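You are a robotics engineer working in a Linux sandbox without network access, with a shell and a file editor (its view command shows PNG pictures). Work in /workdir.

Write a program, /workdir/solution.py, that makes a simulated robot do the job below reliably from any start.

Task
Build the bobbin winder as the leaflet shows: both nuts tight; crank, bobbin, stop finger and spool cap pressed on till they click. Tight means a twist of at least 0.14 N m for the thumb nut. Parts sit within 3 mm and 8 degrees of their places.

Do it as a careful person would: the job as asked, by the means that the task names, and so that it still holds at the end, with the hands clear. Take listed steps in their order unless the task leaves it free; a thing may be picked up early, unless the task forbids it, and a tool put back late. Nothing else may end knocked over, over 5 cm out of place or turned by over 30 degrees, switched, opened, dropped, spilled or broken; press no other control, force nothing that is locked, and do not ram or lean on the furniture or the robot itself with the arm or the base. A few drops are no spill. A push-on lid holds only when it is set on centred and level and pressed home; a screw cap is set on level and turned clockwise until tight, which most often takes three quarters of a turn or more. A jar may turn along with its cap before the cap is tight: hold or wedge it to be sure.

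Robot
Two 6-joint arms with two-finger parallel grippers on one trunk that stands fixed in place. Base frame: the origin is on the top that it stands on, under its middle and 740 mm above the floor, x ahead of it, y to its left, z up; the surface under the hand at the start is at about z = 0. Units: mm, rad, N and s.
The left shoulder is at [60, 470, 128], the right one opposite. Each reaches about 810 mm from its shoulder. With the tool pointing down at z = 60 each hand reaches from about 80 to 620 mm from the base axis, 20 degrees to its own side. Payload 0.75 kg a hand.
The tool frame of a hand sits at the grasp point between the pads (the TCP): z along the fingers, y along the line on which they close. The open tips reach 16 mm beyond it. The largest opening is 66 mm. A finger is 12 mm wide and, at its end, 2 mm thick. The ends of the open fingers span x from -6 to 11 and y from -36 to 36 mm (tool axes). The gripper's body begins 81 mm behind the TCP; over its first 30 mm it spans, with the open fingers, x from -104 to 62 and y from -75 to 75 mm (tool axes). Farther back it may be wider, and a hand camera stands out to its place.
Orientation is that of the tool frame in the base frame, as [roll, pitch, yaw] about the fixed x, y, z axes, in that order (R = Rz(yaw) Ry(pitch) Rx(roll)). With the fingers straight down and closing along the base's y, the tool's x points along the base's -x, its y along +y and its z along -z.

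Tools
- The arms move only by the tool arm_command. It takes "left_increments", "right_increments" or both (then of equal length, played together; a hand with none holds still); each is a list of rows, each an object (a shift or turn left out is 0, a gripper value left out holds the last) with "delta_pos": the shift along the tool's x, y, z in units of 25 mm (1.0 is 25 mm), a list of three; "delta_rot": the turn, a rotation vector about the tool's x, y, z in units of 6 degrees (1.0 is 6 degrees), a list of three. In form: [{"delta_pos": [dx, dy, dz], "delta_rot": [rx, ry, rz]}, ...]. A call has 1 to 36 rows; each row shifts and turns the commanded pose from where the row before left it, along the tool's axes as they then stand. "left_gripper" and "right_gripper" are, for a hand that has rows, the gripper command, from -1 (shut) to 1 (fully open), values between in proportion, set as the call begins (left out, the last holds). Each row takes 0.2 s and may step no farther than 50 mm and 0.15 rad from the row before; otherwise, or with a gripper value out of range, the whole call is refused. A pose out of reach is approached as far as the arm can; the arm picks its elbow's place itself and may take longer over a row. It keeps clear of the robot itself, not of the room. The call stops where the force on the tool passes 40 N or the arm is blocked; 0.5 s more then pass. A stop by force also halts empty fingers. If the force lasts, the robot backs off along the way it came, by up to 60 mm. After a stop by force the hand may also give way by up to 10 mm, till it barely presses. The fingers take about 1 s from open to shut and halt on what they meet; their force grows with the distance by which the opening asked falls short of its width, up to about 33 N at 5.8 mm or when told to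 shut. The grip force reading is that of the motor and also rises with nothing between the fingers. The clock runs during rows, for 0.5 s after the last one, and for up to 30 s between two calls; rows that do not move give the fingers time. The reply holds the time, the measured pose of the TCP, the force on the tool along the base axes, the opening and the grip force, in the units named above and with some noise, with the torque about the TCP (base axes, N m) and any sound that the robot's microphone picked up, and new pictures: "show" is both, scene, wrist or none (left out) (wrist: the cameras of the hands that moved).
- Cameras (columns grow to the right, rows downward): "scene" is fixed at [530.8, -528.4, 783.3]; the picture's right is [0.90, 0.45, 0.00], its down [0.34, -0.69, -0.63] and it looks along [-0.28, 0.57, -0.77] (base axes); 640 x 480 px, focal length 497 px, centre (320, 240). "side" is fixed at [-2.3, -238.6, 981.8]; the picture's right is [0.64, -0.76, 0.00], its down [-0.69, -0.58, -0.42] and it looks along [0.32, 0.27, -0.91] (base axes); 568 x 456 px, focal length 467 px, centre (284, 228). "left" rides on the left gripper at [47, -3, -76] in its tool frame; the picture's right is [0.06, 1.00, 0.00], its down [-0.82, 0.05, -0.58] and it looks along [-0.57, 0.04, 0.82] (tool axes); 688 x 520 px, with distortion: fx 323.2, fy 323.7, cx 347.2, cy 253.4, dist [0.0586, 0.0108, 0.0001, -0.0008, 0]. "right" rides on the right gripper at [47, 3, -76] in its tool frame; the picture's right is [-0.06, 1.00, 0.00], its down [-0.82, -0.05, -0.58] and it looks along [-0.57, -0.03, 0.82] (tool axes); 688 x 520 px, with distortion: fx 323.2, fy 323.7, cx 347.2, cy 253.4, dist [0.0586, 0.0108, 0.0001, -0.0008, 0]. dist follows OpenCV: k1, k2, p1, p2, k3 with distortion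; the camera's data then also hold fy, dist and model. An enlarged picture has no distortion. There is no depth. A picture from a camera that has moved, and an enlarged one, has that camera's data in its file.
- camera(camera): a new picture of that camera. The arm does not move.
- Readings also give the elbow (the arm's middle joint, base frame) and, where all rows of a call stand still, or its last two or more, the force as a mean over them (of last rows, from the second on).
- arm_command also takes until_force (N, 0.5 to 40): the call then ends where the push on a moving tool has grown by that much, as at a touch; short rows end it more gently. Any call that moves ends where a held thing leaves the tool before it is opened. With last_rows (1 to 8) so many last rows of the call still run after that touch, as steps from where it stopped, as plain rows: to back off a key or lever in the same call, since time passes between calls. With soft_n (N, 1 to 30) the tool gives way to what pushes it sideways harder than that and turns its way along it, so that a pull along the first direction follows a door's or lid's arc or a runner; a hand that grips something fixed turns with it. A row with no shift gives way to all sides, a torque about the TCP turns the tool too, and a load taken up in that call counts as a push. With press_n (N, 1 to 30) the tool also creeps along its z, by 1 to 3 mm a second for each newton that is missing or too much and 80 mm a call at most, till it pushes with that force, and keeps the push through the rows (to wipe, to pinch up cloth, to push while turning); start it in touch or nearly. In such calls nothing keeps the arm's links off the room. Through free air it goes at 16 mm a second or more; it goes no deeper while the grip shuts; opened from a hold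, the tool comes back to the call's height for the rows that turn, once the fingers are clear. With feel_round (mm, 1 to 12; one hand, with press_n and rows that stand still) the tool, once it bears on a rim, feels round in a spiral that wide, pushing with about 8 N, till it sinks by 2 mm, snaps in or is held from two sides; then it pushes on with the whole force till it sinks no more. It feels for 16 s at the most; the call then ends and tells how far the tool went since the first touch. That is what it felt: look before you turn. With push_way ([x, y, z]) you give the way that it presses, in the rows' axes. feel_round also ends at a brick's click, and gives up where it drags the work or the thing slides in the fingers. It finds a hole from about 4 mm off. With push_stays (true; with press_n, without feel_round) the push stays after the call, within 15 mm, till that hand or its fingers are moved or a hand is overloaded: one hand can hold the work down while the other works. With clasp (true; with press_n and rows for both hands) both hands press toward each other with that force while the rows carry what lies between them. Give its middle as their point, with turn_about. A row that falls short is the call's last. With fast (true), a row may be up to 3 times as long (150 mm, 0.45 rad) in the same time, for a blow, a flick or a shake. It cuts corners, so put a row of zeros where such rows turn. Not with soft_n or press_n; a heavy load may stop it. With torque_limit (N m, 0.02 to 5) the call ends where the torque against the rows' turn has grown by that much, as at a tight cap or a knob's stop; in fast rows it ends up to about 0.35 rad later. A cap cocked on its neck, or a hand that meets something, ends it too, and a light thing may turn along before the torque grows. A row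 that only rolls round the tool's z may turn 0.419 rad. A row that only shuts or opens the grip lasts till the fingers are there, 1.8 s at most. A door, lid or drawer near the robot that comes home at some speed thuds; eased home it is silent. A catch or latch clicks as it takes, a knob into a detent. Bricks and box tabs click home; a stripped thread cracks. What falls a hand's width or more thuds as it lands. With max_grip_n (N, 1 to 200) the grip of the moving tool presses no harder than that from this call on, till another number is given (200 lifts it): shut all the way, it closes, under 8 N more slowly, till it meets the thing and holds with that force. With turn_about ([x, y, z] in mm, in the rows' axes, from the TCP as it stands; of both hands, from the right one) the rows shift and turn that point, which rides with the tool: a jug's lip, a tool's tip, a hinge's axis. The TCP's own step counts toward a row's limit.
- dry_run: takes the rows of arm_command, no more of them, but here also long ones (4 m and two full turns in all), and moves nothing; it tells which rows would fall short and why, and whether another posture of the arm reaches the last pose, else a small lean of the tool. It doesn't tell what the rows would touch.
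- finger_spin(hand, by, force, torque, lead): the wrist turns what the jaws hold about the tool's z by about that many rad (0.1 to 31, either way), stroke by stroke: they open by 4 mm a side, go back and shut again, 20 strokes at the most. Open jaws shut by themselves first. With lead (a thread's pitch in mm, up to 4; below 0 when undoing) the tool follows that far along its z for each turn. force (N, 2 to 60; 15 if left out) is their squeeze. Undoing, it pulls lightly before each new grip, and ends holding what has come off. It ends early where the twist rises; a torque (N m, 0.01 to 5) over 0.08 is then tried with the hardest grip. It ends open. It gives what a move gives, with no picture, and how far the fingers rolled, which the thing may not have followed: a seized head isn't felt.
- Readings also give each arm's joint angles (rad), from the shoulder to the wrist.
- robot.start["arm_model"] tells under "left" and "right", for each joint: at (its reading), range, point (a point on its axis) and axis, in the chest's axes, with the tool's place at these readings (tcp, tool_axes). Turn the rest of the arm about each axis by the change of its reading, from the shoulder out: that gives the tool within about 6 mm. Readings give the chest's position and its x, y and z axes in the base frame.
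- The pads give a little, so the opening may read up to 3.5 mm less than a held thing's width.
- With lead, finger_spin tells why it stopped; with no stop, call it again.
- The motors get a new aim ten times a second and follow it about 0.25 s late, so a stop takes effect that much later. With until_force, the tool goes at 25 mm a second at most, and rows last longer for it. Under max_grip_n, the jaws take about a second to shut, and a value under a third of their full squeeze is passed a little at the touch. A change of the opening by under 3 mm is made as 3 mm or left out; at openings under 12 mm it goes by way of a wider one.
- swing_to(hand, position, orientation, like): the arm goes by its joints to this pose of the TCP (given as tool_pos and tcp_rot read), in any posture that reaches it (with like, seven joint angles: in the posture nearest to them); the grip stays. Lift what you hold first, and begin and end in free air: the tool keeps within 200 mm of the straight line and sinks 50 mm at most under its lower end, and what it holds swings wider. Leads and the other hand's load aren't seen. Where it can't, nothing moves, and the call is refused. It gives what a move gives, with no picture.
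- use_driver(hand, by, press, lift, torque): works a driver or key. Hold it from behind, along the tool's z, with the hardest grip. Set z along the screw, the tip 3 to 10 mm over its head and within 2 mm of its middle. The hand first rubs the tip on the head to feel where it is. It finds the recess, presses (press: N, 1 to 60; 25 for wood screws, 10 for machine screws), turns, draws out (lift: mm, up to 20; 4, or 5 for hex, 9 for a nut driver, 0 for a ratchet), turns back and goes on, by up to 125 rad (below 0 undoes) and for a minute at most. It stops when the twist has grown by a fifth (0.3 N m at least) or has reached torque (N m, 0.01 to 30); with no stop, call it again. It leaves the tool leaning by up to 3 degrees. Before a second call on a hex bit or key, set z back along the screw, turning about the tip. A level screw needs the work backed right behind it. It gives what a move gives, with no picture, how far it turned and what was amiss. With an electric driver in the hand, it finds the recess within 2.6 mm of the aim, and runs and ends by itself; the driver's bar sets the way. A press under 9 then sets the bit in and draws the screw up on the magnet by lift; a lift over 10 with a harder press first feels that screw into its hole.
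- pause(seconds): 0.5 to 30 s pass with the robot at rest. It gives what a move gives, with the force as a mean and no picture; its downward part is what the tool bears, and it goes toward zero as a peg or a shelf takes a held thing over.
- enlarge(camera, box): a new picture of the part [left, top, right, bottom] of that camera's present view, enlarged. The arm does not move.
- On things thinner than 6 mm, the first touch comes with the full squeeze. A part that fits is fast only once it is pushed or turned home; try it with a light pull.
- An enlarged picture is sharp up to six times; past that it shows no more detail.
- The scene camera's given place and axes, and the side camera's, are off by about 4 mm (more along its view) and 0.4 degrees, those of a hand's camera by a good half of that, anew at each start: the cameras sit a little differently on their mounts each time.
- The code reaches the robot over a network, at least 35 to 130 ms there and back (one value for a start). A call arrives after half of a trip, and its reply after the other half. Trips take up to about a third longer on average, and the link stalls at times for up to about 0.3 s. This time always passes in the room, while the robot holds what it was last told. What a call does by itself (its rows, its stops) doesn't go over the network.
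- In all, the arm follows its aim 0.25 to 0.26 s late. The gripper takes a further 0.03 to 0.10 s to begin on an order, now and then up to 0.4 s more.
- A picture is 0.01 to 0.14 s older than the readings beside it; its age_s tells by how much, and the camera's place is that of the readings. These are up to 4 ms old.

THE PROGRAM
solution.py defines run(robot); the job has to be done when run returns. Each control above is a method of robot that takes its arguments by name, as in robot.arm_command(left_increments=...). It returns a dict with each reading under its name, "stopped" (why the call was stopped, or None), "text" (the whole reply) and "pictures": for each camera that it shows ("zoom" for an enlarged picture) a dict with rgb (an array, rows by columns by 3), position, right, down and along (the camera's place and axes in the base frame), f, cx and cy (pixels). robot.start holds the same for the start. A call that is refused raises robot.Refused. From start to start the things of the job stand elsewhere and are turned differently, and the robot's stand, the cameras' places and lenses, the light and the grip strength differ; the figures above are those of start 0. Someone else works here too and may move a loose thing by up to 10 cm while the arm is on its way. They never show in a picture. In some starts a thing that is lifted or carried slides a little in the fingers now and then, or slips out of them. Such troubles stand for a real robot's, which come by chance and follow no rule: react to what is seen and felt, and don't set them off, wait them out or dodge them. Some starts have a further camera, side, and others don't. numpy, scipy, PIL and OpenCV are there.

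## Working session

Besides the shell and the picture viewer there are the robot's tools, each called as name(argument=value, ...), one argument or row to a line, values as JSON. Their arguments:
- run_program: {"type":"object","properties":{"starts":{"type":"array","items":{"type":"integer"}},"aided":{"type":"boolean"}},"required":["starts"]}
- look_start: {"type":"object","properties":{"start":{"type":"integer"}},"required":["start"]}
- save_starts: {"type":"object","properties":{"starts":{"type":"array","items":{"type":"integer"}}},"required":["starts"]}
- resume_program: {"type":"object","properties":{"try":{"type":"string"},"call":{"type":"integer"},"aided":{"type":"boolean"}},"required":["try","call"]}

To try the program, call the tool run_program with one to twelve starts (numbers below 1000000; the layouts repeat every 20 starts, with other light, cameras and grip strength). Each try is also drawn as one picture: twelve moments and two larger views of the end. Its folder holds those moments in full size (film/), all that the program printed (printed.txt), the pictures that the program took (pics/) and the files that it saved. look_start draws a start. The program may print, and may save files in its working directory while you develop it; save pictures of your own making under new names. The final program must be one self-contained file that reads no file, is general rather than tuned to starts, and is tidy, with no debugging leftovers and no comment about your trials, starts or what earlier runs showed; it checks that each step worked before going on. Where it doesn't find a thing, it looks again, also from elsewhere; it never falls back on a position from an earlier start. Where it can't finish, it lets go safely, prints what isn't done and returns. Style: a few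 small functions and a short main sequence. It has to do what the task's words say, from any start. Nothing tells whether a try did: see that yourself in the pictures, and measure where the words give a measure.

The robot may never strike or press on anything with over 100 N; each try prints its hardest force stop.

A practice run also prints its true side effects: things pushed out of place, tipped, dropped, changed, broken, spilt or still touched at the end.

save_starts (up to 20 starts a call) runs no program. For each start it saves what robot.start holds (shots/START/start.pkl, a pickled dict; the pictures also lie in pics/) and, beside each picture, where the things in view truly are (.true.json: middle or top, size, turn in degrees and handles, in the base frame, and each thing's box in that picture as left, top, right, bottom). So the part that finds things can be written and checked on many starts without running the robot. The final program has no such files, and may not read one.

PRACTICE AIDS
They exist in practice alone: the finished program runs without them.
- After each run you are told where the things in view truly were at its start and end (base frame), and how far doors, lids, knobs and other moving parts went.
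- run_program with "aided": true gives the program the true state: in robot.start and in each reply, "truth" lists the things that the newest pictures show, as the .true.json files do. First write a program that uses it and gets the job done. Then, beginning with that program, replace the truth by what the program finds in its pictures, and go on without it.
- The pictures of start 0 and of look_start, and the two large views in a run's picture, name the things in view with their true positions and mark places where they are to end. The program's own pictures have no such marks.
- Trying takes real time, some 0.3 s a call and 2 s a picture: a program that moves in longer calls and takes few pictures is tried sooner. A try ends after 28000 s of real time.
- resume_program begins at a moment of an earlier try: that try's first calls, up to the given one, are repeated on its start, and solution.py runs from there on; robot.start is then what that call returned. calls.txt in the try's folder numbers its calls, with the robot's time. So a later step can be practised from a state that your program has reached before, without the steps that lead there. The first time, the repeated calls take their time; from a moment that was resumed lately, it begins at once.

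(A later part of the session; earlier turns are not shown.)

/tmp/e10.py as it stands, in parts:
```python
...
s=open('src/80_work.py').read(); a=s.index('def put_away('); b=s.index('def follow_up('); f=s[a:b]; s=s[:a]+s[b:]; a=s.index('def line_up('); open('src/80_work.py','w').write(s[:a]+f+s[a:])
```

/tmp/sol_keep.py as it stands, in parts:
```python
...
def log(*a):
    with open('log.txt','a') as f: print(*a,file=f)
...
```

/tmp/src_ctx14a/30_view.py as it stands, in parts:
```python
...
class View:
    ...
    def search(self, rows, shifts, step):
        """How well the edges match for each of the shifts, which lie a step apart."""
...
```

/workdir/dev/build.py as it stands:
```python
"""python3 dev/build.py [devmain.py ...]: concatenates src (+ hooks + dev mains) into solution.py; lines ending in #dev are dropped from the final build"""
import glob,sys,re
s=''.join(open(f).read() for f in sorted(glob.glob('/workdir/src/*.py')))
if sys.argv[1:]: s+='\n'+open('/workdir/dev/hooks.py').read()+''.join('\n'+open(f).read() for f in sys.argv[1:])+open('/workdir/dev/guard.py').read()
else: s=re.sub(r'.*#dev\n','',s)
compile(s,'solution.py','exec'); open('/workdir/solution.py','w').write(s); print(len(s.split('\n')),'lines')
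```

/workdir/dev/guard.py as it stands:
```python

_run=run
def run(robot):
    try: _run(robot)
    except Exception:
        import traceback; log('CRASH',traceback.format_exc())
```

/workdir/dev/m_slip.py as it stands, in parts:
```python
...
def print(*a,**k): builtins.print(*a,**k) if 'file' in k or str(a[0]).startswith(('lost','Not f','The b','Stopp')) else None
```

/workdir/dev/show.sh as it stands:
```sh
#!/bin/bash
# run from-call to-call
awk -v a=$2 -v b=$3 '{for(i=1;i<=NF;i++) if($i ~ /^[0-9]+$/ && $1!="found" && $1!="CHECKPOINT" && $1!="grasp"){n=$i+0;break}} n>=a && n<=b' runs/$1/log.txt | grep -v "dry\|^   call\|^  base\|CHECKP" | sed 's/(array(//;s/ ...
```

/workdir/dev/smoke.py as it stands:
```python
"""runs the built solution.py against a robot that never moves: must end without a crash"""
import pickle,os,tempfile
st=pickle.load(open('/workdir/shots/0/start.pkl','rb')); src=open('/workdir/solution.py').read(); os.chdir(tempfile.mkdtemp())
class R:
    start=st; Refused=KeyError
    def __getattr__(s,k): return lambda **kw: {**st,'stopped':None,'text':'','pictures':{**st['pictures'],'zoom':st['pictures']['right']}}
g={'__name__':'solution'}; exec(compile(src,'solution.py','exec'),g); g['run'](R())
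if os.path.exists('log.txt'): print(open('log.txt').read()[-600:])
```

run_program(
  starts=[168,169,170,171,172,173,174,175,176,177,178,179],
)

```text
start 168: the program ran to its end; ended at 1850 s after 1232 calls; force stops 0; side effects: none; picture: runs/065_start168/film.png
truly, at the start (base frame, mm): drive wheel middle [53.0, -250.0, 24.0], turned -92.0 degrees; idler hub middle [-11.0, 125.0, 7.0], turned 114.0 degrees; rubber tyre middle [123.0, 199.0, 5.0], turned -122.0 degrees; spindle middle [165.0, -240.0, 23.0], turned 83.0 degrees; bridge plate middle [273.0, -24.0, 16.0], turned -90.0 degrees; spool pin middle [220.0, 139.0, 49.0], turned -78.0 degrees; felt pad middle [198.0, 241.0, 20.0], turned -78.0 degrees; thread spool middle [314.0, 106.0, 26.0], turned 155.0 degrees; thread guide middle [209.0, 190.0, 32.0], turned -78.0 degrees; thumb nut middle [284.0, -337.0, 7.0], turned 31.0 degrees; thumb nut middle [170.0, -411.0, 7.0], turned 6.0 degrees; crank middle [396.0, -403.0, 8.0], turned 165.0 degrees; bobbin middle [92.0, 315.0, 6.0], turned -126.0 degrees; stop finger middle [324.0, -217.0, 6.0], turned 155.0 degrees; spool cap middle [338.0, -3.0, 6.0], turned -117.0 degrees; bridge rest middle [273.0, -23.0, 6.0], turned -90.0 degrees
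truly, at the end (base frame, mm): drive wheel middle [102.0, -127.0, 42.0], turned -106.0 degrees; idler hub middle [102.0, -84.0, 25.0], turned 171.0 degrees; rubber tyre middle [102.0, -84.0, 26.0], turned -137.0 degrees; spindle middle [102.0, -58.0, 41.0], turned 112.0 degrees; bridge plate middle [101.0, -102.0, 38.0], turned -90.0 degrees; spool pin middle [133.0, 13.0, 57.0], turned -99.0 degrees; felt pad middle [133.0, 13.0, 32.0], turned 60.0 degrees; thread spool middle [133.0, 13.0, 60.0], turned 142.0 degrees; thread guide middle [147.0, -20.0, 40.0], turned -89.0 degrees; thumb nut middle [101.0, -30.0, 48.0], turned 63.0 degrees; thumb nut middle [103.0, -172.0, 48.0], turned 51.0 degrees; crank middle [102.0, -143.0, 73.0], turned -90.0 degrees; bobbin middle [102.0, -58.0, 56.0], turned -138.0 degrees; stop finger middle [129.0, -58.0, 56.0], turned -91.0 degrees; spool cap middle [133.0, 13.0, 93.0], turned -100.0 degrees; pin rest middle [208.0, 191.0, 13.0], turned -78.0 degrees
crank: stopped in row 6 (right hand): the held thing left the tool; the commanded pose is now the measured one
The bobbin winder is built.

start 169: the program ran to its end; ended at 1885 s after 1239 calls; force stops 0; side effects: none; picture: runs/065_start169/film.png
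truly, at the start (base frame, mm): drive wheel middle [101.0, -336.0, 24.0], turned -53.0 degrees; idler hub middle [432.0, 132.0, 7.0], turned -94.0 degrees; rubber tyre middle [177.0, 369.0, 5.0], turned -59.0 degrees; spindle middle [309.0, 69.0, 23.0], turned 159.0 degrees; bridge plate middle [365.0, -48.0, 16.0], turned -57.0 degrees; spool pin middle [357.0, 147.0, 49.0], turned -62.0 degrees; felt pad middle [309.0, 239.0, 20.0], turned -62.0 degrees; thread spool middle [230.0, 114.0, 26.0], turned -166.0 degrees; thread guide middle [333.0, 193.0, 32.0], turned -62.0 degrees; thumb nut middle [436.0, -274.0, 7.0], turned -139.0 degrees; thumb nut middle [282.0, -378.0, 7.0], turned 125.0 degrees; crank middle [361.0, -232.0, 8.0], turned -173.0 degrees; bobbin middle [420.0, 72.0, 6.0], turned 105.0 degrees; stop finger middle [45.0, -149.0, 6.0], turned -45.0 degrees; spool cap middle [180.0, -304.0, 6.0], turned -15.0 degrees; pin rest middle [333.0, 193.0, 13.0], turned -62.0 degrees
truly, at the end (base frame, mm): drive wheel middle [202.0, -127.0, 42.0], turned -52.0 degrees; idler hub middle [200.0, -83.0, 25.0], turned -107.0 degrees; rubber tyre middle [200.0, -84.0, 26.0], turned -106.0 degrees; spindle middle [200.0, -58.0, 41.0], turned 147.0 degrees; bridge plate middle [201.0, -100.0, 38.0], turned -88.0 degrees; spool pin middle [229.0, 15.0, 57.0], turned -89.0 degrees; felt pad middle [229.0, 14.0, 32.0], turned -89.0 degrees; thread spool middle [229.0, 15.0, 60.0], turned -179.0 degrees; thread guide middle [244.0, -19.0, 40.0], turned -88.0 degrees; thumb nut middle [198.0, -30.0, 48.0], turned -119.0 degrees; thumb nut middle [203.0, -172.0, 48.0], turned 41.0 degrees; crank middle [202.0, -142.0, 73.0], turned -88.0 degrees; bobbin middle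 [200.0, -58.0, 56.0], turned 76.0 degrees; stop finger middle [227.0, -57.0, 56.0], turned -90.0 degrees; spool cap middle [229.0, 15.0, 93.0], turned 1.0 degrees; pin rest middle [337.0, 186.0, 13.0], turned -63.0 degrees
The bobbin winder is built.

start 170: the program ran to its end; ended at 1677 s after 1043 calls; force stops 0; side effects: none; picture: runs/065_start170/film.png
truly, at the start (base frame, mm): drive wheel middle [138.0, -222.0, 24.0], turned 34.0 degrees; idler hub middle [253.0, 251.0, 7.0], turned 134.0 degrees; rubber tyre middle [352.0, 408.0, 5.0], turned 61.0 degrees; spindle middle [332.0, 333.0, 23.0], turned -73.0 degrees; bridge plate middle [393.0, 38.0, 16.0], turned -120.0 degrees; spool pin middle [423.0, 237.0, 49.0], turned -80.0 degrees; felt pad middle [405.0, 339.0, 20.0], turned -80.0 degrees; thread spool middle [103.0, 247.0, 26.0], turned -2.0 degrees; thread guide middle [414.0, 288.0, 32.0], turned -80.0 degrees; thumb nut middle [273.0, -317.0, 7.0], turned -127.0 degrees; thumb nut middle [293.0, -208.0, 7.0], turned 41.0 degrees; crank middle [363.0, -310.0, 8.0], turned 177.0 degrees; bobbin middle [184.0, 231.0, 6.0], turned 57.0 degrees; stop finger middle [143.0, -123.0, 6.0], turned 105.0 degrees; spool cap middle [387.0, -85.0, 6.0], turned 35.0 degrees; winder base middle [270.0, 30.0, 29.0], turned -90.0 degrees
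truly, at the end (base frame, mm): drive wheel middle [254.0, -17.0, 42.0], turned 22.0 degrees; idler hub middle [255.0, 26.0, 25.0], turned 94.0 degrees; rubber tyre middle [255.0, 26.0, 26.0], turned -11.0 degrees; spindle middle [255.0, 51.0, 41.0], turned -119.0 degrees; bridge plate middle [255.0, 8.0, 38.0], turned -91.0 degrees; spool pin middle [288.0, 122.0, 57.0], turned -99.0 degrees; felt pad middle [288.0, 122.0, 32.0], turned -150.0 degrees; thread spool middle [288.0, 122.0, 60.0], turned 12.0 degrees; thread guide middle [301.0, 89.0, 40.0], turned -91.0 degrees; thumb nut middle [254.0, -62.0, 48.0], turned -122.0 degrees; thumb nut middle [255.0, 80.0, 48.0], turned 52.0 degrees; crank middle [254.0, -33.0, 73.0], turned -92.0 degrees; bobbin middle [255.0, 51.0, 56.0], turned 40.0 degrees; stop finger middle [282.0, 51.0, 56.0], turned -92.0 degrees; spool cap middle [288.0, 122.0, 93.0], turned 36.0 degrees; pin rest middle [414.0, 287.0, 13.0], turned -81.0 degrees
crank: the crank is not where it was
The bobbin winder is built.

start 171: the program ran to its end; ended at 1890 s after 1186 calls; force stops 0; side effects: none; picture: runs/065_start171/film.png
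truly, at the start (base frame, mm): drive wheel middle [90.0, -244.0, 24.0], turned -91.0 degrees; idler hub middle [290.0, 375.0, 7.0], turned -45.0 degrees; rubber tyre middle [121.0, 211.0, 5.0], turned -144.0 degrees; spindle middle [200.0, 403.0, 23.0], turned -134.0 degrees; bridge plate middle [324.0, 68.0, 16.0], turned -101.0 degrees; spool pin middle [411.0, 136.0, 49.0], turned -92.0 degrees; felt pad middle [415.0, 240.0, 20.0], turned -92.0 degrees; thread spool middle [290.0, 254.0, 26.0], turned 37.0 degrees; thread guide middle [413.0, 188.0, 32.0], turned -92.0 degrees; thumb nut middle [267.0, -144.0, 7.0], turned -52.0 degrees; thumb nut middle [312.0, -329.0, 7.0], turned 73.0 degrees; crank middle [403.0, -162.0, 8.0], turned -131.0 degrees; bobbin middle [124.0, 340.0, 6.0], turned 27.0 degrees; stop finger middle [256.0, -200.0, 6.0], turned -84.0 degrees; spool cap middle [170.0, -156.0, 6.0], turned 10.0 degrees; pin rest middle [413.0, 188.0, 13.0], turned -92.0 degrees
truly, at the end (base frame, mm): drive wheel middle [204.0, -14.0, 42.0], turned -104.0 degrees; idler hub middle [204.0, 30.0, 25.0], turned 177.0 degrees; rubber tyre middle [204.0, 29.0, 26.0], turned -159.0 degrees; spindle middle [204.0, 55.0, 41.0], turned 180.0 degrees; bridge plate middle [204.0, 12.0, 38.0], turned -90.0 degrees; spool pin middle [236.0, 126.0, 57.0], turned -102.0 degrees; felt pad middle [237.0, 126.0, 32.0], turned 30.0 degrees; thread spool middle [237.0, 126.0, 60.0], turned 20.0 degrees; thread guide middle [250.0, 93.0, 40.0], turned -90.0 degrees; thumb nut middle [204.0, 83.0, 48.0], turned -47.0 degrees; thumb nut middle [204.0, -59.0, 48.0], turned 84.0 degrees; crank middle [204.0, -29.0, 73.0], turned -89.0 degrees; bobbin middle [204.0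, 55.0, 56.0], turned 23.0 degrees; stop finger middle [232.0, 54.0, 56.0], turned -87.0 degrees; spool cap middle [236.0, 126.0, 93.0], turned 19.0 degrees; pin rest middle [413.0, 188.0, 13.0], turned -92.0 degrees
idler hub: stopped in row 6 (left hand): the held thing left the tool; the commanded pose is now the measured one
idler hub: the idler hub is not where it was
bridge plate: stopped in row 1 (left hand): the held thing left the tool; the commanded pose is now the measured one
The bobbin winder is built.

start 172: the program ran to its end; ended at 1671 s after 1111 calls; force stops 0; side effects: none; picture: runs/065_start172/film.png
truly, at the start (base frame, mm): drive wheel middle [41.0, -242.0, 24.0], turned -60.0 degrees; idler hub middle [439.0, 54.0, 7.0], turned -14.0 degrees; rubber tyre middle [412.0, 265.0, 5.0], turned -6.0 degrees; spindle middle [247.0, 230.0, 23.0], turned 58.0 degrees; bridge plate middle [414.0, -123.0, 16.0], turned -101.0 degrees; spool pin middle [362.0, 80.0, 49.0], turned -91.0 degrees; felt pad middle [365.0, 184.0, 20.0], turned -91.0 degrees; thread spool middle [170.0, 89.0, 26.0], turned -176.0 degrees; thread guide middle [364.0, 132.0, 32.0], turned -91.0 degrees; thumb nut middle [356.0, -19.0, 7.0], turned 172.0 degrees; crank middle [248.0, -251.0, 8.0], turned -4.0 degrees; bobbin middle [217.0, 99.0, 6.0], turned 3.0 degrees; stop finger middle [331.0, -246.0, 6.0], turned -77.0 degrees; spool cap middle [269.0, -386.0, 6.0], turned 112.0 degrees; winder base middle [270.0, -70.0, 29.0], turned -90.0 degrees; bridge rest middle [414.0, -122.0, 6.0], turned -101.0 degrees
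truly, at the end (base frame, mm): drive wheel middle [247.0, -92.0, 42.0], turned -90.0 degrees; idler hub middle [247.0, -49.0, 25.0], turned -25.0 degrees; rubber tyre middle [247.0, -49.0, 26.0], turned 137.0 degrees; spindle middle [248.0, -23.0, 41.0], turned 26.0 degrees; bridge plate middle [247.0, -65.0, 38.0], turned -91.0 degrees; spool pin middle [280.0, 48.0, 57.0], turned -118.0 degrees; felt pad middle [280.0, 47.0, 32.0], turned -122.0 degrees; thread spool middle [281.0, 47.0, 60.0], turned -163.0 degrees; thread guide middle [294.0, 14.0, 40.0], turned -90.0 degrees; thumb nut middle [248.0, 5.0, 48.0], turned 179.0 degrees; thumb nut middle [246.0, -137.0, 48.0], turned 44.0 degrees; crank middle [246.0, -108.0, 73.0], turned -91.0 degrees; bobbin middle [248.0, -23.0, 56.0], turned -29.0 degrees; stop finger middle [275.0, -24.0, 56.0], turned -90.0 degrees; spool cap middle [280.0, 48.0, 93.0], turned 157.0 degrees; pin rest middle [365.0, 128.0, 13.0], turned -92.0 degrees
The bobbin winder is built.

start 173: the program ran to its end; ended at 1646 s after 1073 calls; force stops 0; side effects: none; picture: runs/065_start173/film.png
truly, at the start (base frame, mm): drive wheel middle [83.0, -249.0, 24.0], turned 139.0 degrees; idler hub middle [445.0, -35.0, 7.0], turned -82.0 degrees; rubber tyre middle [239.0, 315.0, 5.0], turned 20.0 degrees; spindle middle [242.0, 137.0, 23.0], turned -131.0 degrees; bridge plate middle [335.0, 23.0, 16.0], turned -112.0 degrees; spool pin middle [357.0, 172.0, 49.0], turned -88.0 degrees; felt pad middle [354.0, 276.0, 20.0], turned -88.0 degrees; thread spool middle [420.0, 306.0, 26.0], turned -165.0 degrees; thread guide middle [355.0, 224.0, 32.0], turned -88.0 degrees; thumb nut middle [317.0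, -201.0, 7.0], turned -108.0 degrees; thumb nut middle [355.0, -289.0, 7.0], turned -175.0 degrees; crank middle [475.0, -297.0, 8.0], turned 18.0 degrees; bobbin middle [277.0, 230.0, 6.0], turned 36.0 degrees; spool cap middle [375.0, -113.0, 6.0], turned -83.0 degrees; pin rest middle [355.0, 224.0, 13.0], turned -88.0 degrees; bridge rest middle [335.0, 24.0, 6.0], turned -112.0 degrees
truly, at the end (base frame, mm): drive wheel middle [203.0, -70.0, 42.0], turned 127.0 degrees; idler hub middle [202.0, -27.0, 25.0], turned -5.0 degrees; rubber tyre middle [202.0, -27.0, 26.0], turned -25.0 degrees; bridge plate middle [202.0, -43.0, 38.0], turned -90.0 degrees; spool pin middle [233.0, 71.0, 57.0], turned -97.0 degrees; felt pad middle [232.0, 71.0, 32.0], turned -149.0 degrees; thread spool middle [232.0, 70.0, 60.0], turned 152.0 degrees; thread guide middle [247.0, 38.0, 40.0], turned -89.0 degrees; thumb nut middle [201.0, 27.0, 48.0], turned -87.0 degrees; thumb nut middle [203.0, -115.0, 48.0], turned -146.0 degrees; crank middle [203.0, -85.0, 73.0], turned -89.0 degrees; bobbin middle [202.0, -1.0, 56.0], turned 27.0 degrees; stop finger middle [229.0, 0.0, 56.0], turned -90.0 degrees; spool cap middle [233.0, 71.0, 93.0], turned -56.0 degrees; pin rest middle [356.0, 222.0, 13.0], turned -89.0 degrees; thread cone middle [600.0, 475.0, 57.0], turned -20.0 degrees
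idler hub: the fingers missed the idler hub
bobbin: the bobbin is not where it was
The bobbin winder is built.

start 174: the program ran to its end; ended at 1805 s after 1172 calls; force stops 0; side effects: none; picture: runs/065_start174/film.png
truly, at the start (base frame, mm): drive wheel middle [266.0, -149.0, 24.0], turned 174.0 degrees; idler hub middle [193.0, 212.0, 7.0], turned 165.0 degrees; rubber tyre middle [39.0, 161.0, 5.0], turned 73.0 degrees; spindle middle [368.0, -37.0, 23.0], turned 39.0 degrees; bridge plate middle [286.0, 32.0, 16.0], turned -97.0 degrees; spool pin middle [306.0, 171.0, 49.0], turned -97.0 degrees; felt pad middle [319.0, 274.0, 20.0], turned -97.0 degrees; thread spool middle [164.0, 349.0, 26.0], turned -69.0 degrees; thread guide middle [312.0, 223.0, 32.0], turned -97.0 degrees; thumb nut middle [364.0, -231.0, 7.0], turned -52.0 degrees; thumb nut middle [268.0, -224.0, 7.0], turned 38.0 degrees; crank middle [-28.0, -252.0, 8.0], turned 136.0 degrees; bobbin middle [352.0, 96.0, 6.0], turned -38.0 degrees; stop finger middle [94.0, -4.0, 6.0], turned 4.0 degrees; spool cap middle [120.0, -294.0, 6.0], turned 34.0 degrees; leaflet middle [508.0, 49.0, 133.0], turned -91.0 degrees
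truly, at the end (base frame, mm): drive wheel middle [151.0, -33.0, 42.0], turned -169.0 degrees; idler hub middle [151.0, 10.0, 25.0], turned 151.0 degrees; rubber tyre middle [150.0, 10.0, 26.0], turned 75.0 degrees; spindle middle [150.0, 36.0, 41.0], turned 57.0 degrees; bridge plate middle [151.0, -7.0, 38.0], turned -89.0 degrees; spool pin middle [180.0, 108.0, 57.0], turned -117.0 degrees; felt pad middle [181.0, 107.0, 32.0], turned -149.0 degrees; thread spool middle [181.0, 107.0, 60.0], turned -93.0 degrees; thread guide middle [195.0, 74.0, 40.0], turned -89.0 degrees; thumb nut middle [149.0, 64.0, 48.0], turned 173.0 degrees; thumb nut middle [152.0, -78.0, 48.0], turned 44.0 degrees; crank middle [152.0, -49.0, 73.0], turned -88.0 degrees; bobbin middle [150.0, 36.0, 56.0], turned -63.0 degrees; stop finger middle [177.0, 36.0, 56.0], turned -91.0 degrees; spool cap middle [180.0, 108.0, 93.0], turned -122.0 degrees; pin rest middle [312.0, 222.0, 13.0], turned -98.0 degrees
idler hub: stopped in row 6 (left hand): the held thing left the tool; the commanded pose is now the measured one
The bobbin winder is built.

start 175: the program ran to its end; ended at 1791 s after 1133 calls; force stops 0; side effects: none; picture: runs/065_start175/film.png
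truly, at the start (base frame, mm): drive wheel middle [216.0, -232.0, 24.0], turned -31.0 degrees; idler hub middle [508.0, 213.0, 7.0], turned 180.0 degrees; rubber tyre middle [425.0, 348.0, 5.0], turned -21.0 degrees; spindle middle [216.0, 182.0, 23.0], turned 152.0 degrees; bridge plate middle [323.0, -40.0, 16.0], turned -87.0 degrees; spool pin middle [423.0, 159.0, 49.0], turned -88.0 degrees; felt pad middle [420.0, 263.0, 20.0], turned -88.0 degrees; thread spool middle [-3.0, 105.0, 26.0], turned -172.0 degrees; thread guide middle [422.0, 211.0, 32.0], turned -88.0 degrees; thumb nut middle [128.0, -115.0, 7.0], turned 58.0 degrees; thumb nut middle [89.0, -314.0, 7.0], turned -37.0 degrees; crank middle [293.0, -342.0, 8.0], turned -68.0 degrees; bobbin middle [336.0, 93.0, 6.0], turned 126.0 degrees; stop finger middle [140.0, -221.0, 6.0], turned 35.0 degrees; spool cap middle [395.0, -227.0, 6.0], turned 157.0 degrees; pin rest middle [422.0, 211.0, 13.0], turned -88.0 degrees
truly, at the end (base frame, mm): drive wheel middle [202.0, -79.0, 42.0], turned -13.0 degrees; idler hub middle [199.0, -36.0, 25.0], turned 20.0 degrees; rubber tyre middle [199.0, -36.0, 26.0], turned -95.0 degrees; spindle middle [197.0, -10.0, 41.0], turned 141.0 degrees; bridge plate middle [201.0, -53.0, 38.0], turned -86.0 degrees; spool pin middle [224.0, 63.0, 57.0], turned -118.0 degrees; felt pad middle [225.0, 62.0, 32.0], turned -147.0 degrees; thread spool middle [225.0, 62.0, 60.0], turned 176.0 degrees; thread guide middle [241.0, 31.0, 40.0], turned -86.0 degrees; thumb nut middle [205.0, -124.0, 48.0], turned 49.0 degrees; thumb nut middle [195.0, 18.0, 48.0], turned -106.0 degrees; crank middle [203.0, -95.0, 73.0], turned -85.0 degrees; bobbin middle [197.0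, -10.0, 56.0], turned 114.0 degrees; stop finger middle [225.0, -8.0, 56.0], turned -89.0 degrees; spool cap middle [224.0, 63.0, 93.0], turned -157.0 degrees; pin rest middle [421.0, 206.0, 13.0], turned -90.0 degrees
thumb nut: stopped in row 6 (right hand): the held thing left the tool; the commanded pose is now the measured one
The bobbin winder is built.

start 176: the program ran to its end; ended at 1811 s after 1141 calls; force stops 0; side effects: none; picture: runs/065_start176/film.png
truly, at the start (base frame, mm): drive wheel middle [287.0, -237.0, 24.0], turned 40.0 degrees; idler hub middle [54.0, 111.0, 7.0], turned -66.0 degrees; rubber tyre middle [196.0, 537.0, 5.0], turned 62.0 degrees; spindle middle [407.0, 308.0, 23.0], turned 87.0 degrees; bridge plate middle [343.0, 43.0, 16.0], turned -116.0 degrees; spool pin middle [306.0, 260.0, 49.0], turned -105.0 degrees; felt pad middle [334.0, 360.0, 20.0], turned -105.0 degrees; thread spool middle [210.0, 246.0, 26.0], turned -77.0 degrees; thread guide middle [320.0, 310.0, 32.0], turned -105.0 degrees; thumb nut middle [440.0, -180.0, 7.0], turned -65.0 degrees; thumb nut middle [213.0, -212.0, 7.0], turned 54.0 degrees; crank middle [440.0, -13.0, 8.0], turned 53.0 degrees; bobbin middle [429.0, 205.0, 6.0], turned -137.0 degrees; stop finger middle [183.0, -141.0, 6.0], turned 38.0 degrees; spool cap middle [394.0, -110.0, 6.0], turned -108.0 degrees; bridge rest middle [343.0, 44.0, 6.0], turned -116.0 degrees
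truly, at the end (base frame, mm): drive wheel middle [200.0, 31.0, 42.0], turned 65.0 degrees; rubber tyre middle [201.0, 74.0, 26.0], turned -30.0 degrees; spindle middle [201.0, 100.0, 41.0], turned 39.0 degrees; bridge plate middle [200.0, 56.0, 38.0], turned -91.0 degrees; spool pin middle [234.0, 171.0, 57.0], turned -125.0 degrees; felt pad middle [234.0, 170.0, 32.0], turned 179.0 degrees; thread spool middle [234.0, 171.0, 60.0], turned -78.0 degrees; thread guide middle [248.0, 137.0, 40.0], turned -91.0 degrees; thumb nut middle [201.0, 128.0, 48.0], turned -36.0 degrees; thumb nut middle [200.0, -14.0, 48.0], turned -3.0 degrees; crank middle [200.0, 15.0, 73.0], turned -91.0 degrees; bobbin middle [201.0, 100.0, 56.0], turned -169.0 degrees; stop finger middle [229.0, 99.0, 56.0], turned -89.0 degrees; spool cap middle [234.0, 170.0, 93.0], turned -35.0 degrees; pin rest middle [323.0, 307.0, 13.0], turned -106.0 degrees; winder base middle [215.0, 76.0, 29.0], turned -91.0 degrees
rubber tyre: the fingers did not get to the rubber tyre
The bobbin winder is built.

start 177: the program ran to its end; ended at 1841 s after 1158 calls; force stops 0; side effects: none; picture: runs/065_start177/film.png
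truly, at the start (base frame, mm): drive wheel middle [250.0, -286.0, 24.0], turned 59.0 degrees; idler hub middle [433.0, 114.0, 7.0], turned 17.0 degrees; rubber tyre middle [209.0, 312.0, 5.0], turned -79.0 degrees; spindle middle [81.0, 259.0, 23.0], turned 59.0 degrees; bridge plate middle [324.0, 66.0, 16.0], turned -80.0 degrees; spool pin middle [338.0, 198.0, 49.0], turned -91.0 degrees; felt pad middle [341.0, 302.0, 20.0], turned -91.0 degrees; thread spool middle [165.0, 249.0, 26.0], turned -14.0 degrees; thread guide middle [340.0, 250.0, 32.0], turned -91.0 degrees; thumb nut middle [284.0, -217.0, 7.0], turned -43.0 degrees; thumb nut middle [328.0, -141.0, 7.0], turned -67.0 degrees; crank middle [410.0, -10.0, 8.0], turned 132.0 degrees; bobbin middle [426.0, 271.0, 6.0], turned 7.0 degrees; stop finger middle [77.0, 11.0, 6.0], turned -61.0 degrees; spool cap middle [434.0, -134.0, 6.0], turned -43.0 degrees; bridge rest middle [323.0, 67.0, 6.0], turned -80.0 degrees
truly, at the end (base frame, mm): drive wheel middle [205.0, 34.0, 42.0], turned 137.0 degrees; idler hub middle [205.0, 77.0, 25.0], turned -15.0 degrees; rubber tyre middle [206.0, 77.0, 26.0], turned -124.0 degrees; spindle middle [205.0, 102.0, 41.0], turned 74.0 degrees; bridge plate middle [206.0, 59.0, 38.0], turned -90.0 degrees; spool pin middle [237.0, 173.0, 57.0], turned -99.0 degrees; felt pad middle [238.0, 173.0, 32.0], turned 45.0 degrees; thread spool middle [237.0, 174.0, 60.0], turned -15.0 degrees; thread guide middle [252.0, 140.0, 40.0], turned -90.0 degrees; thumb nut middle [205.0, -11.0, 48.0], turned -24.0 degrees; thumb nut middle [205.0, 131.0, 48.0], turned -33.0 degrees; crank middle [205.0, 18.0, 73.0], turned -90.0 degrees; bobbin middle [205.0, 102.0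, 56.0], turned -24.0 degrees; stop finger middle [233.0, 102.0, 56.0], turned -88.0 degrees; spool cap middle [237.0, 174.0, 93.0], turned 0.0 degrees; pin rest middle [339.0, 249.0, 13.0], turned -92.0 degrees
drive wheel: the drive wheel is not where it was
The bobbin winder is built.

start 178: the program ran to its end; ended at 1616 s after 1041 calls; force stops 0; side effects: none; picture: runs/065_start178/film.png
truly, at the start (base frame, mm): drive wheel middle [312.0, -199.0, 24.0], turned 116.0 degrees; idler hub middle [87.0, 213.0, 7.0], turned 146.0 degrees; rubber tyre middle [220.0, 285.0, 5.0], turned 114.0 degrees; spindle middle [457.0, 310.0, 23.0], turned -71.0 degrees; bridge plate middle [318.0, -29.0, 16.0], turned -93.0 degrees; spool pin middle [337.0, 102.0, 49.0], turned -99.0 degrees; felt pad middle [353.0, 204.0, 20.0], turned -99.0 degrees; thread spool middle [223.0, 410.0, 26.0], turned 107.0 degrees; thread guide middle [345.0, 153.0, 32.0], turned -99.0 degrees; thumb nut middle [216.0, -354.0, 7.0], turned -35.0 degrees; thumb nut middle [398.0, -192.0, 7.0], turned -36.0 degrees; crank middle [155.0, -222.0, 8.0], turned 125.0 degrees; bobbin middle [508.0, 280.0, 6.0], turned 28.0 degrees; stop finger middle [403.0, -19.0, 6.0], turned 121.0 degrees; spool cap middle [446.0, -291.0, 6.0], turned 110.0 degrees; bridge rest middle [318.0, -28.0, 6.0], turned -93.0 degrees
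truly, at the end (base frame, mm): drive wheel middle [201.0, -75.0, 42.0], turned 146.0 degrees; idler hub middle [200.0, -32.0, 25.0], turned 152.0 degrees; spindle middle [200.0, -6.0, 41.0], turned -130.0 degrees; bridge plate middle [200.0, -49.0, 38.0], turned -89.0 degrees; spool pin middle [230.0, 66.0, 57.0], turned -108.0 degrees; felt pad middle [230.0, 66.0, 32.0], turned -149.0 degrees; thread spool middle [230.0, 66.0, 60.0], turned 61.0 degrees; thread guide middle [245.0, 33.0, 40.0], turned -89.0 degrees; thumb nut middle [201.0, -120.0, 48.0], turned -19.0 degrees; thumb nut middle [199.0, 22.0, 48.0], turned -18.0 degrees; crank middle [201.0, -90.0, 73.0], turned -89.0 degrees; bobbin middle [200.0, -6.0, 56.0], turned 59.0 degrees; stop finger middle [227.0, -5.0, 56.0], turned -90.0 degrees; spool cap middle [230.0, 66.0, 93.0], turned 153.0 degrees; pin rest middle [345.0, 153.0, 13.0], turned -99.0 degrees; thread cone middle [600.0, 475.0, 57.0], turned -20.0 degrees
The bobbin winder is built.

start 179: the program ran to its end; ended at 1777 s after 1125 calls; force stops 0; side effects: none; picture: runs/065_start179/film.png
truly, at the start (base frame, mm): drive wheel middle [78.0, -255.0, 24.0], turned 153.0 degrees; idler hub middle [443.0, 161.0, 7.0], turned 19.0 degrees; rubber tyre middle [83.0, 211.0, 5.0], turned 174.0 degrees; spindle middle [384.0, 211.0, 23.0], turned -7.0 degrees; bridge plate middle [396.0, 1.0, 16.0], turned -101.0 degrees; spool pin middle [312.0, 248.0, 49.0], turned -70.0 degrees; felt pad middle [276.0, 346.0, 20.0], turned -70.0 degrees; thread spool middle [499.0, 312.0, 26.0], turned -140.0 degrees; thread guide middle [294.0, 297.0, 32.0], turned -70.0 degrees; thumb nut middle [487.0, -14.0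, 7.0], turned -80.0 degrees; thumb nut middle [186.0, -102.0, 7.0], turned -166.0 degrees; crank middle [267.0, -262.0, 8.0], turned 21.0 degrees; bobbin middle [379.0, 439.0, 6.0], turned -30.0 degrees; stop finger middle [246.0, -145.0, 6.0], turned -30.0 degrees; winder base middle [270.0, 30.0, 29.0], turned -90.0 degrees; bridge rest middle [396.0, 2.0, 6.0], turned -101.0 degrees
truly, at the end (base frame, mm): drive wheel middle [252.0, -20.0, 42.0], turned 122.0 degrees; idler hub middle [252.0, 23.0, 25.0], turned -27.0 degrees; rubber tyre middle [252.0, 22.0, 26.0], turned 168.0 degrees; spindle middle [253.0, 48.0, 41.0], turned -37.0 degrees; bridge plate middle [253.0, 6.0, 38.0], turned -91.0 degrees; spool pin middle [286.0, 119.0, 57.0], turned -86.0 degrees; felt pad middle [286.0, 119.0, 32.0], turned 29.0 degrees; thread spool middle [286.0, 119.0, 60.0], turned 174.0 degrees; thread guide middle [299.0, 85.0, 40.0], turned -91.0 degrees; thumb nut middle [253.0, 76.0, 48.0], turned -107.0 degrees; thumb nut middle [251.0, -66.0, 48.0], turned 150.0 degrees; crank middle [251.0, -36.0, 73.0], turned -91.0 degrees; bobbin middle [253.0, 48.0, 56.0], turned -102.0 degrees; stop finger middle [280.0, 48.0, 56.0], turned -89.0 degrees; spool cap middle [286.0, 119.0, 93.0], turned 104.0 degrees; pin rest middle [295.0, 297.0, 13.0], turned -70.0 degrees
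thumb nut: the fingers did not get to the thumb nut
The bobbin winder is built.
```

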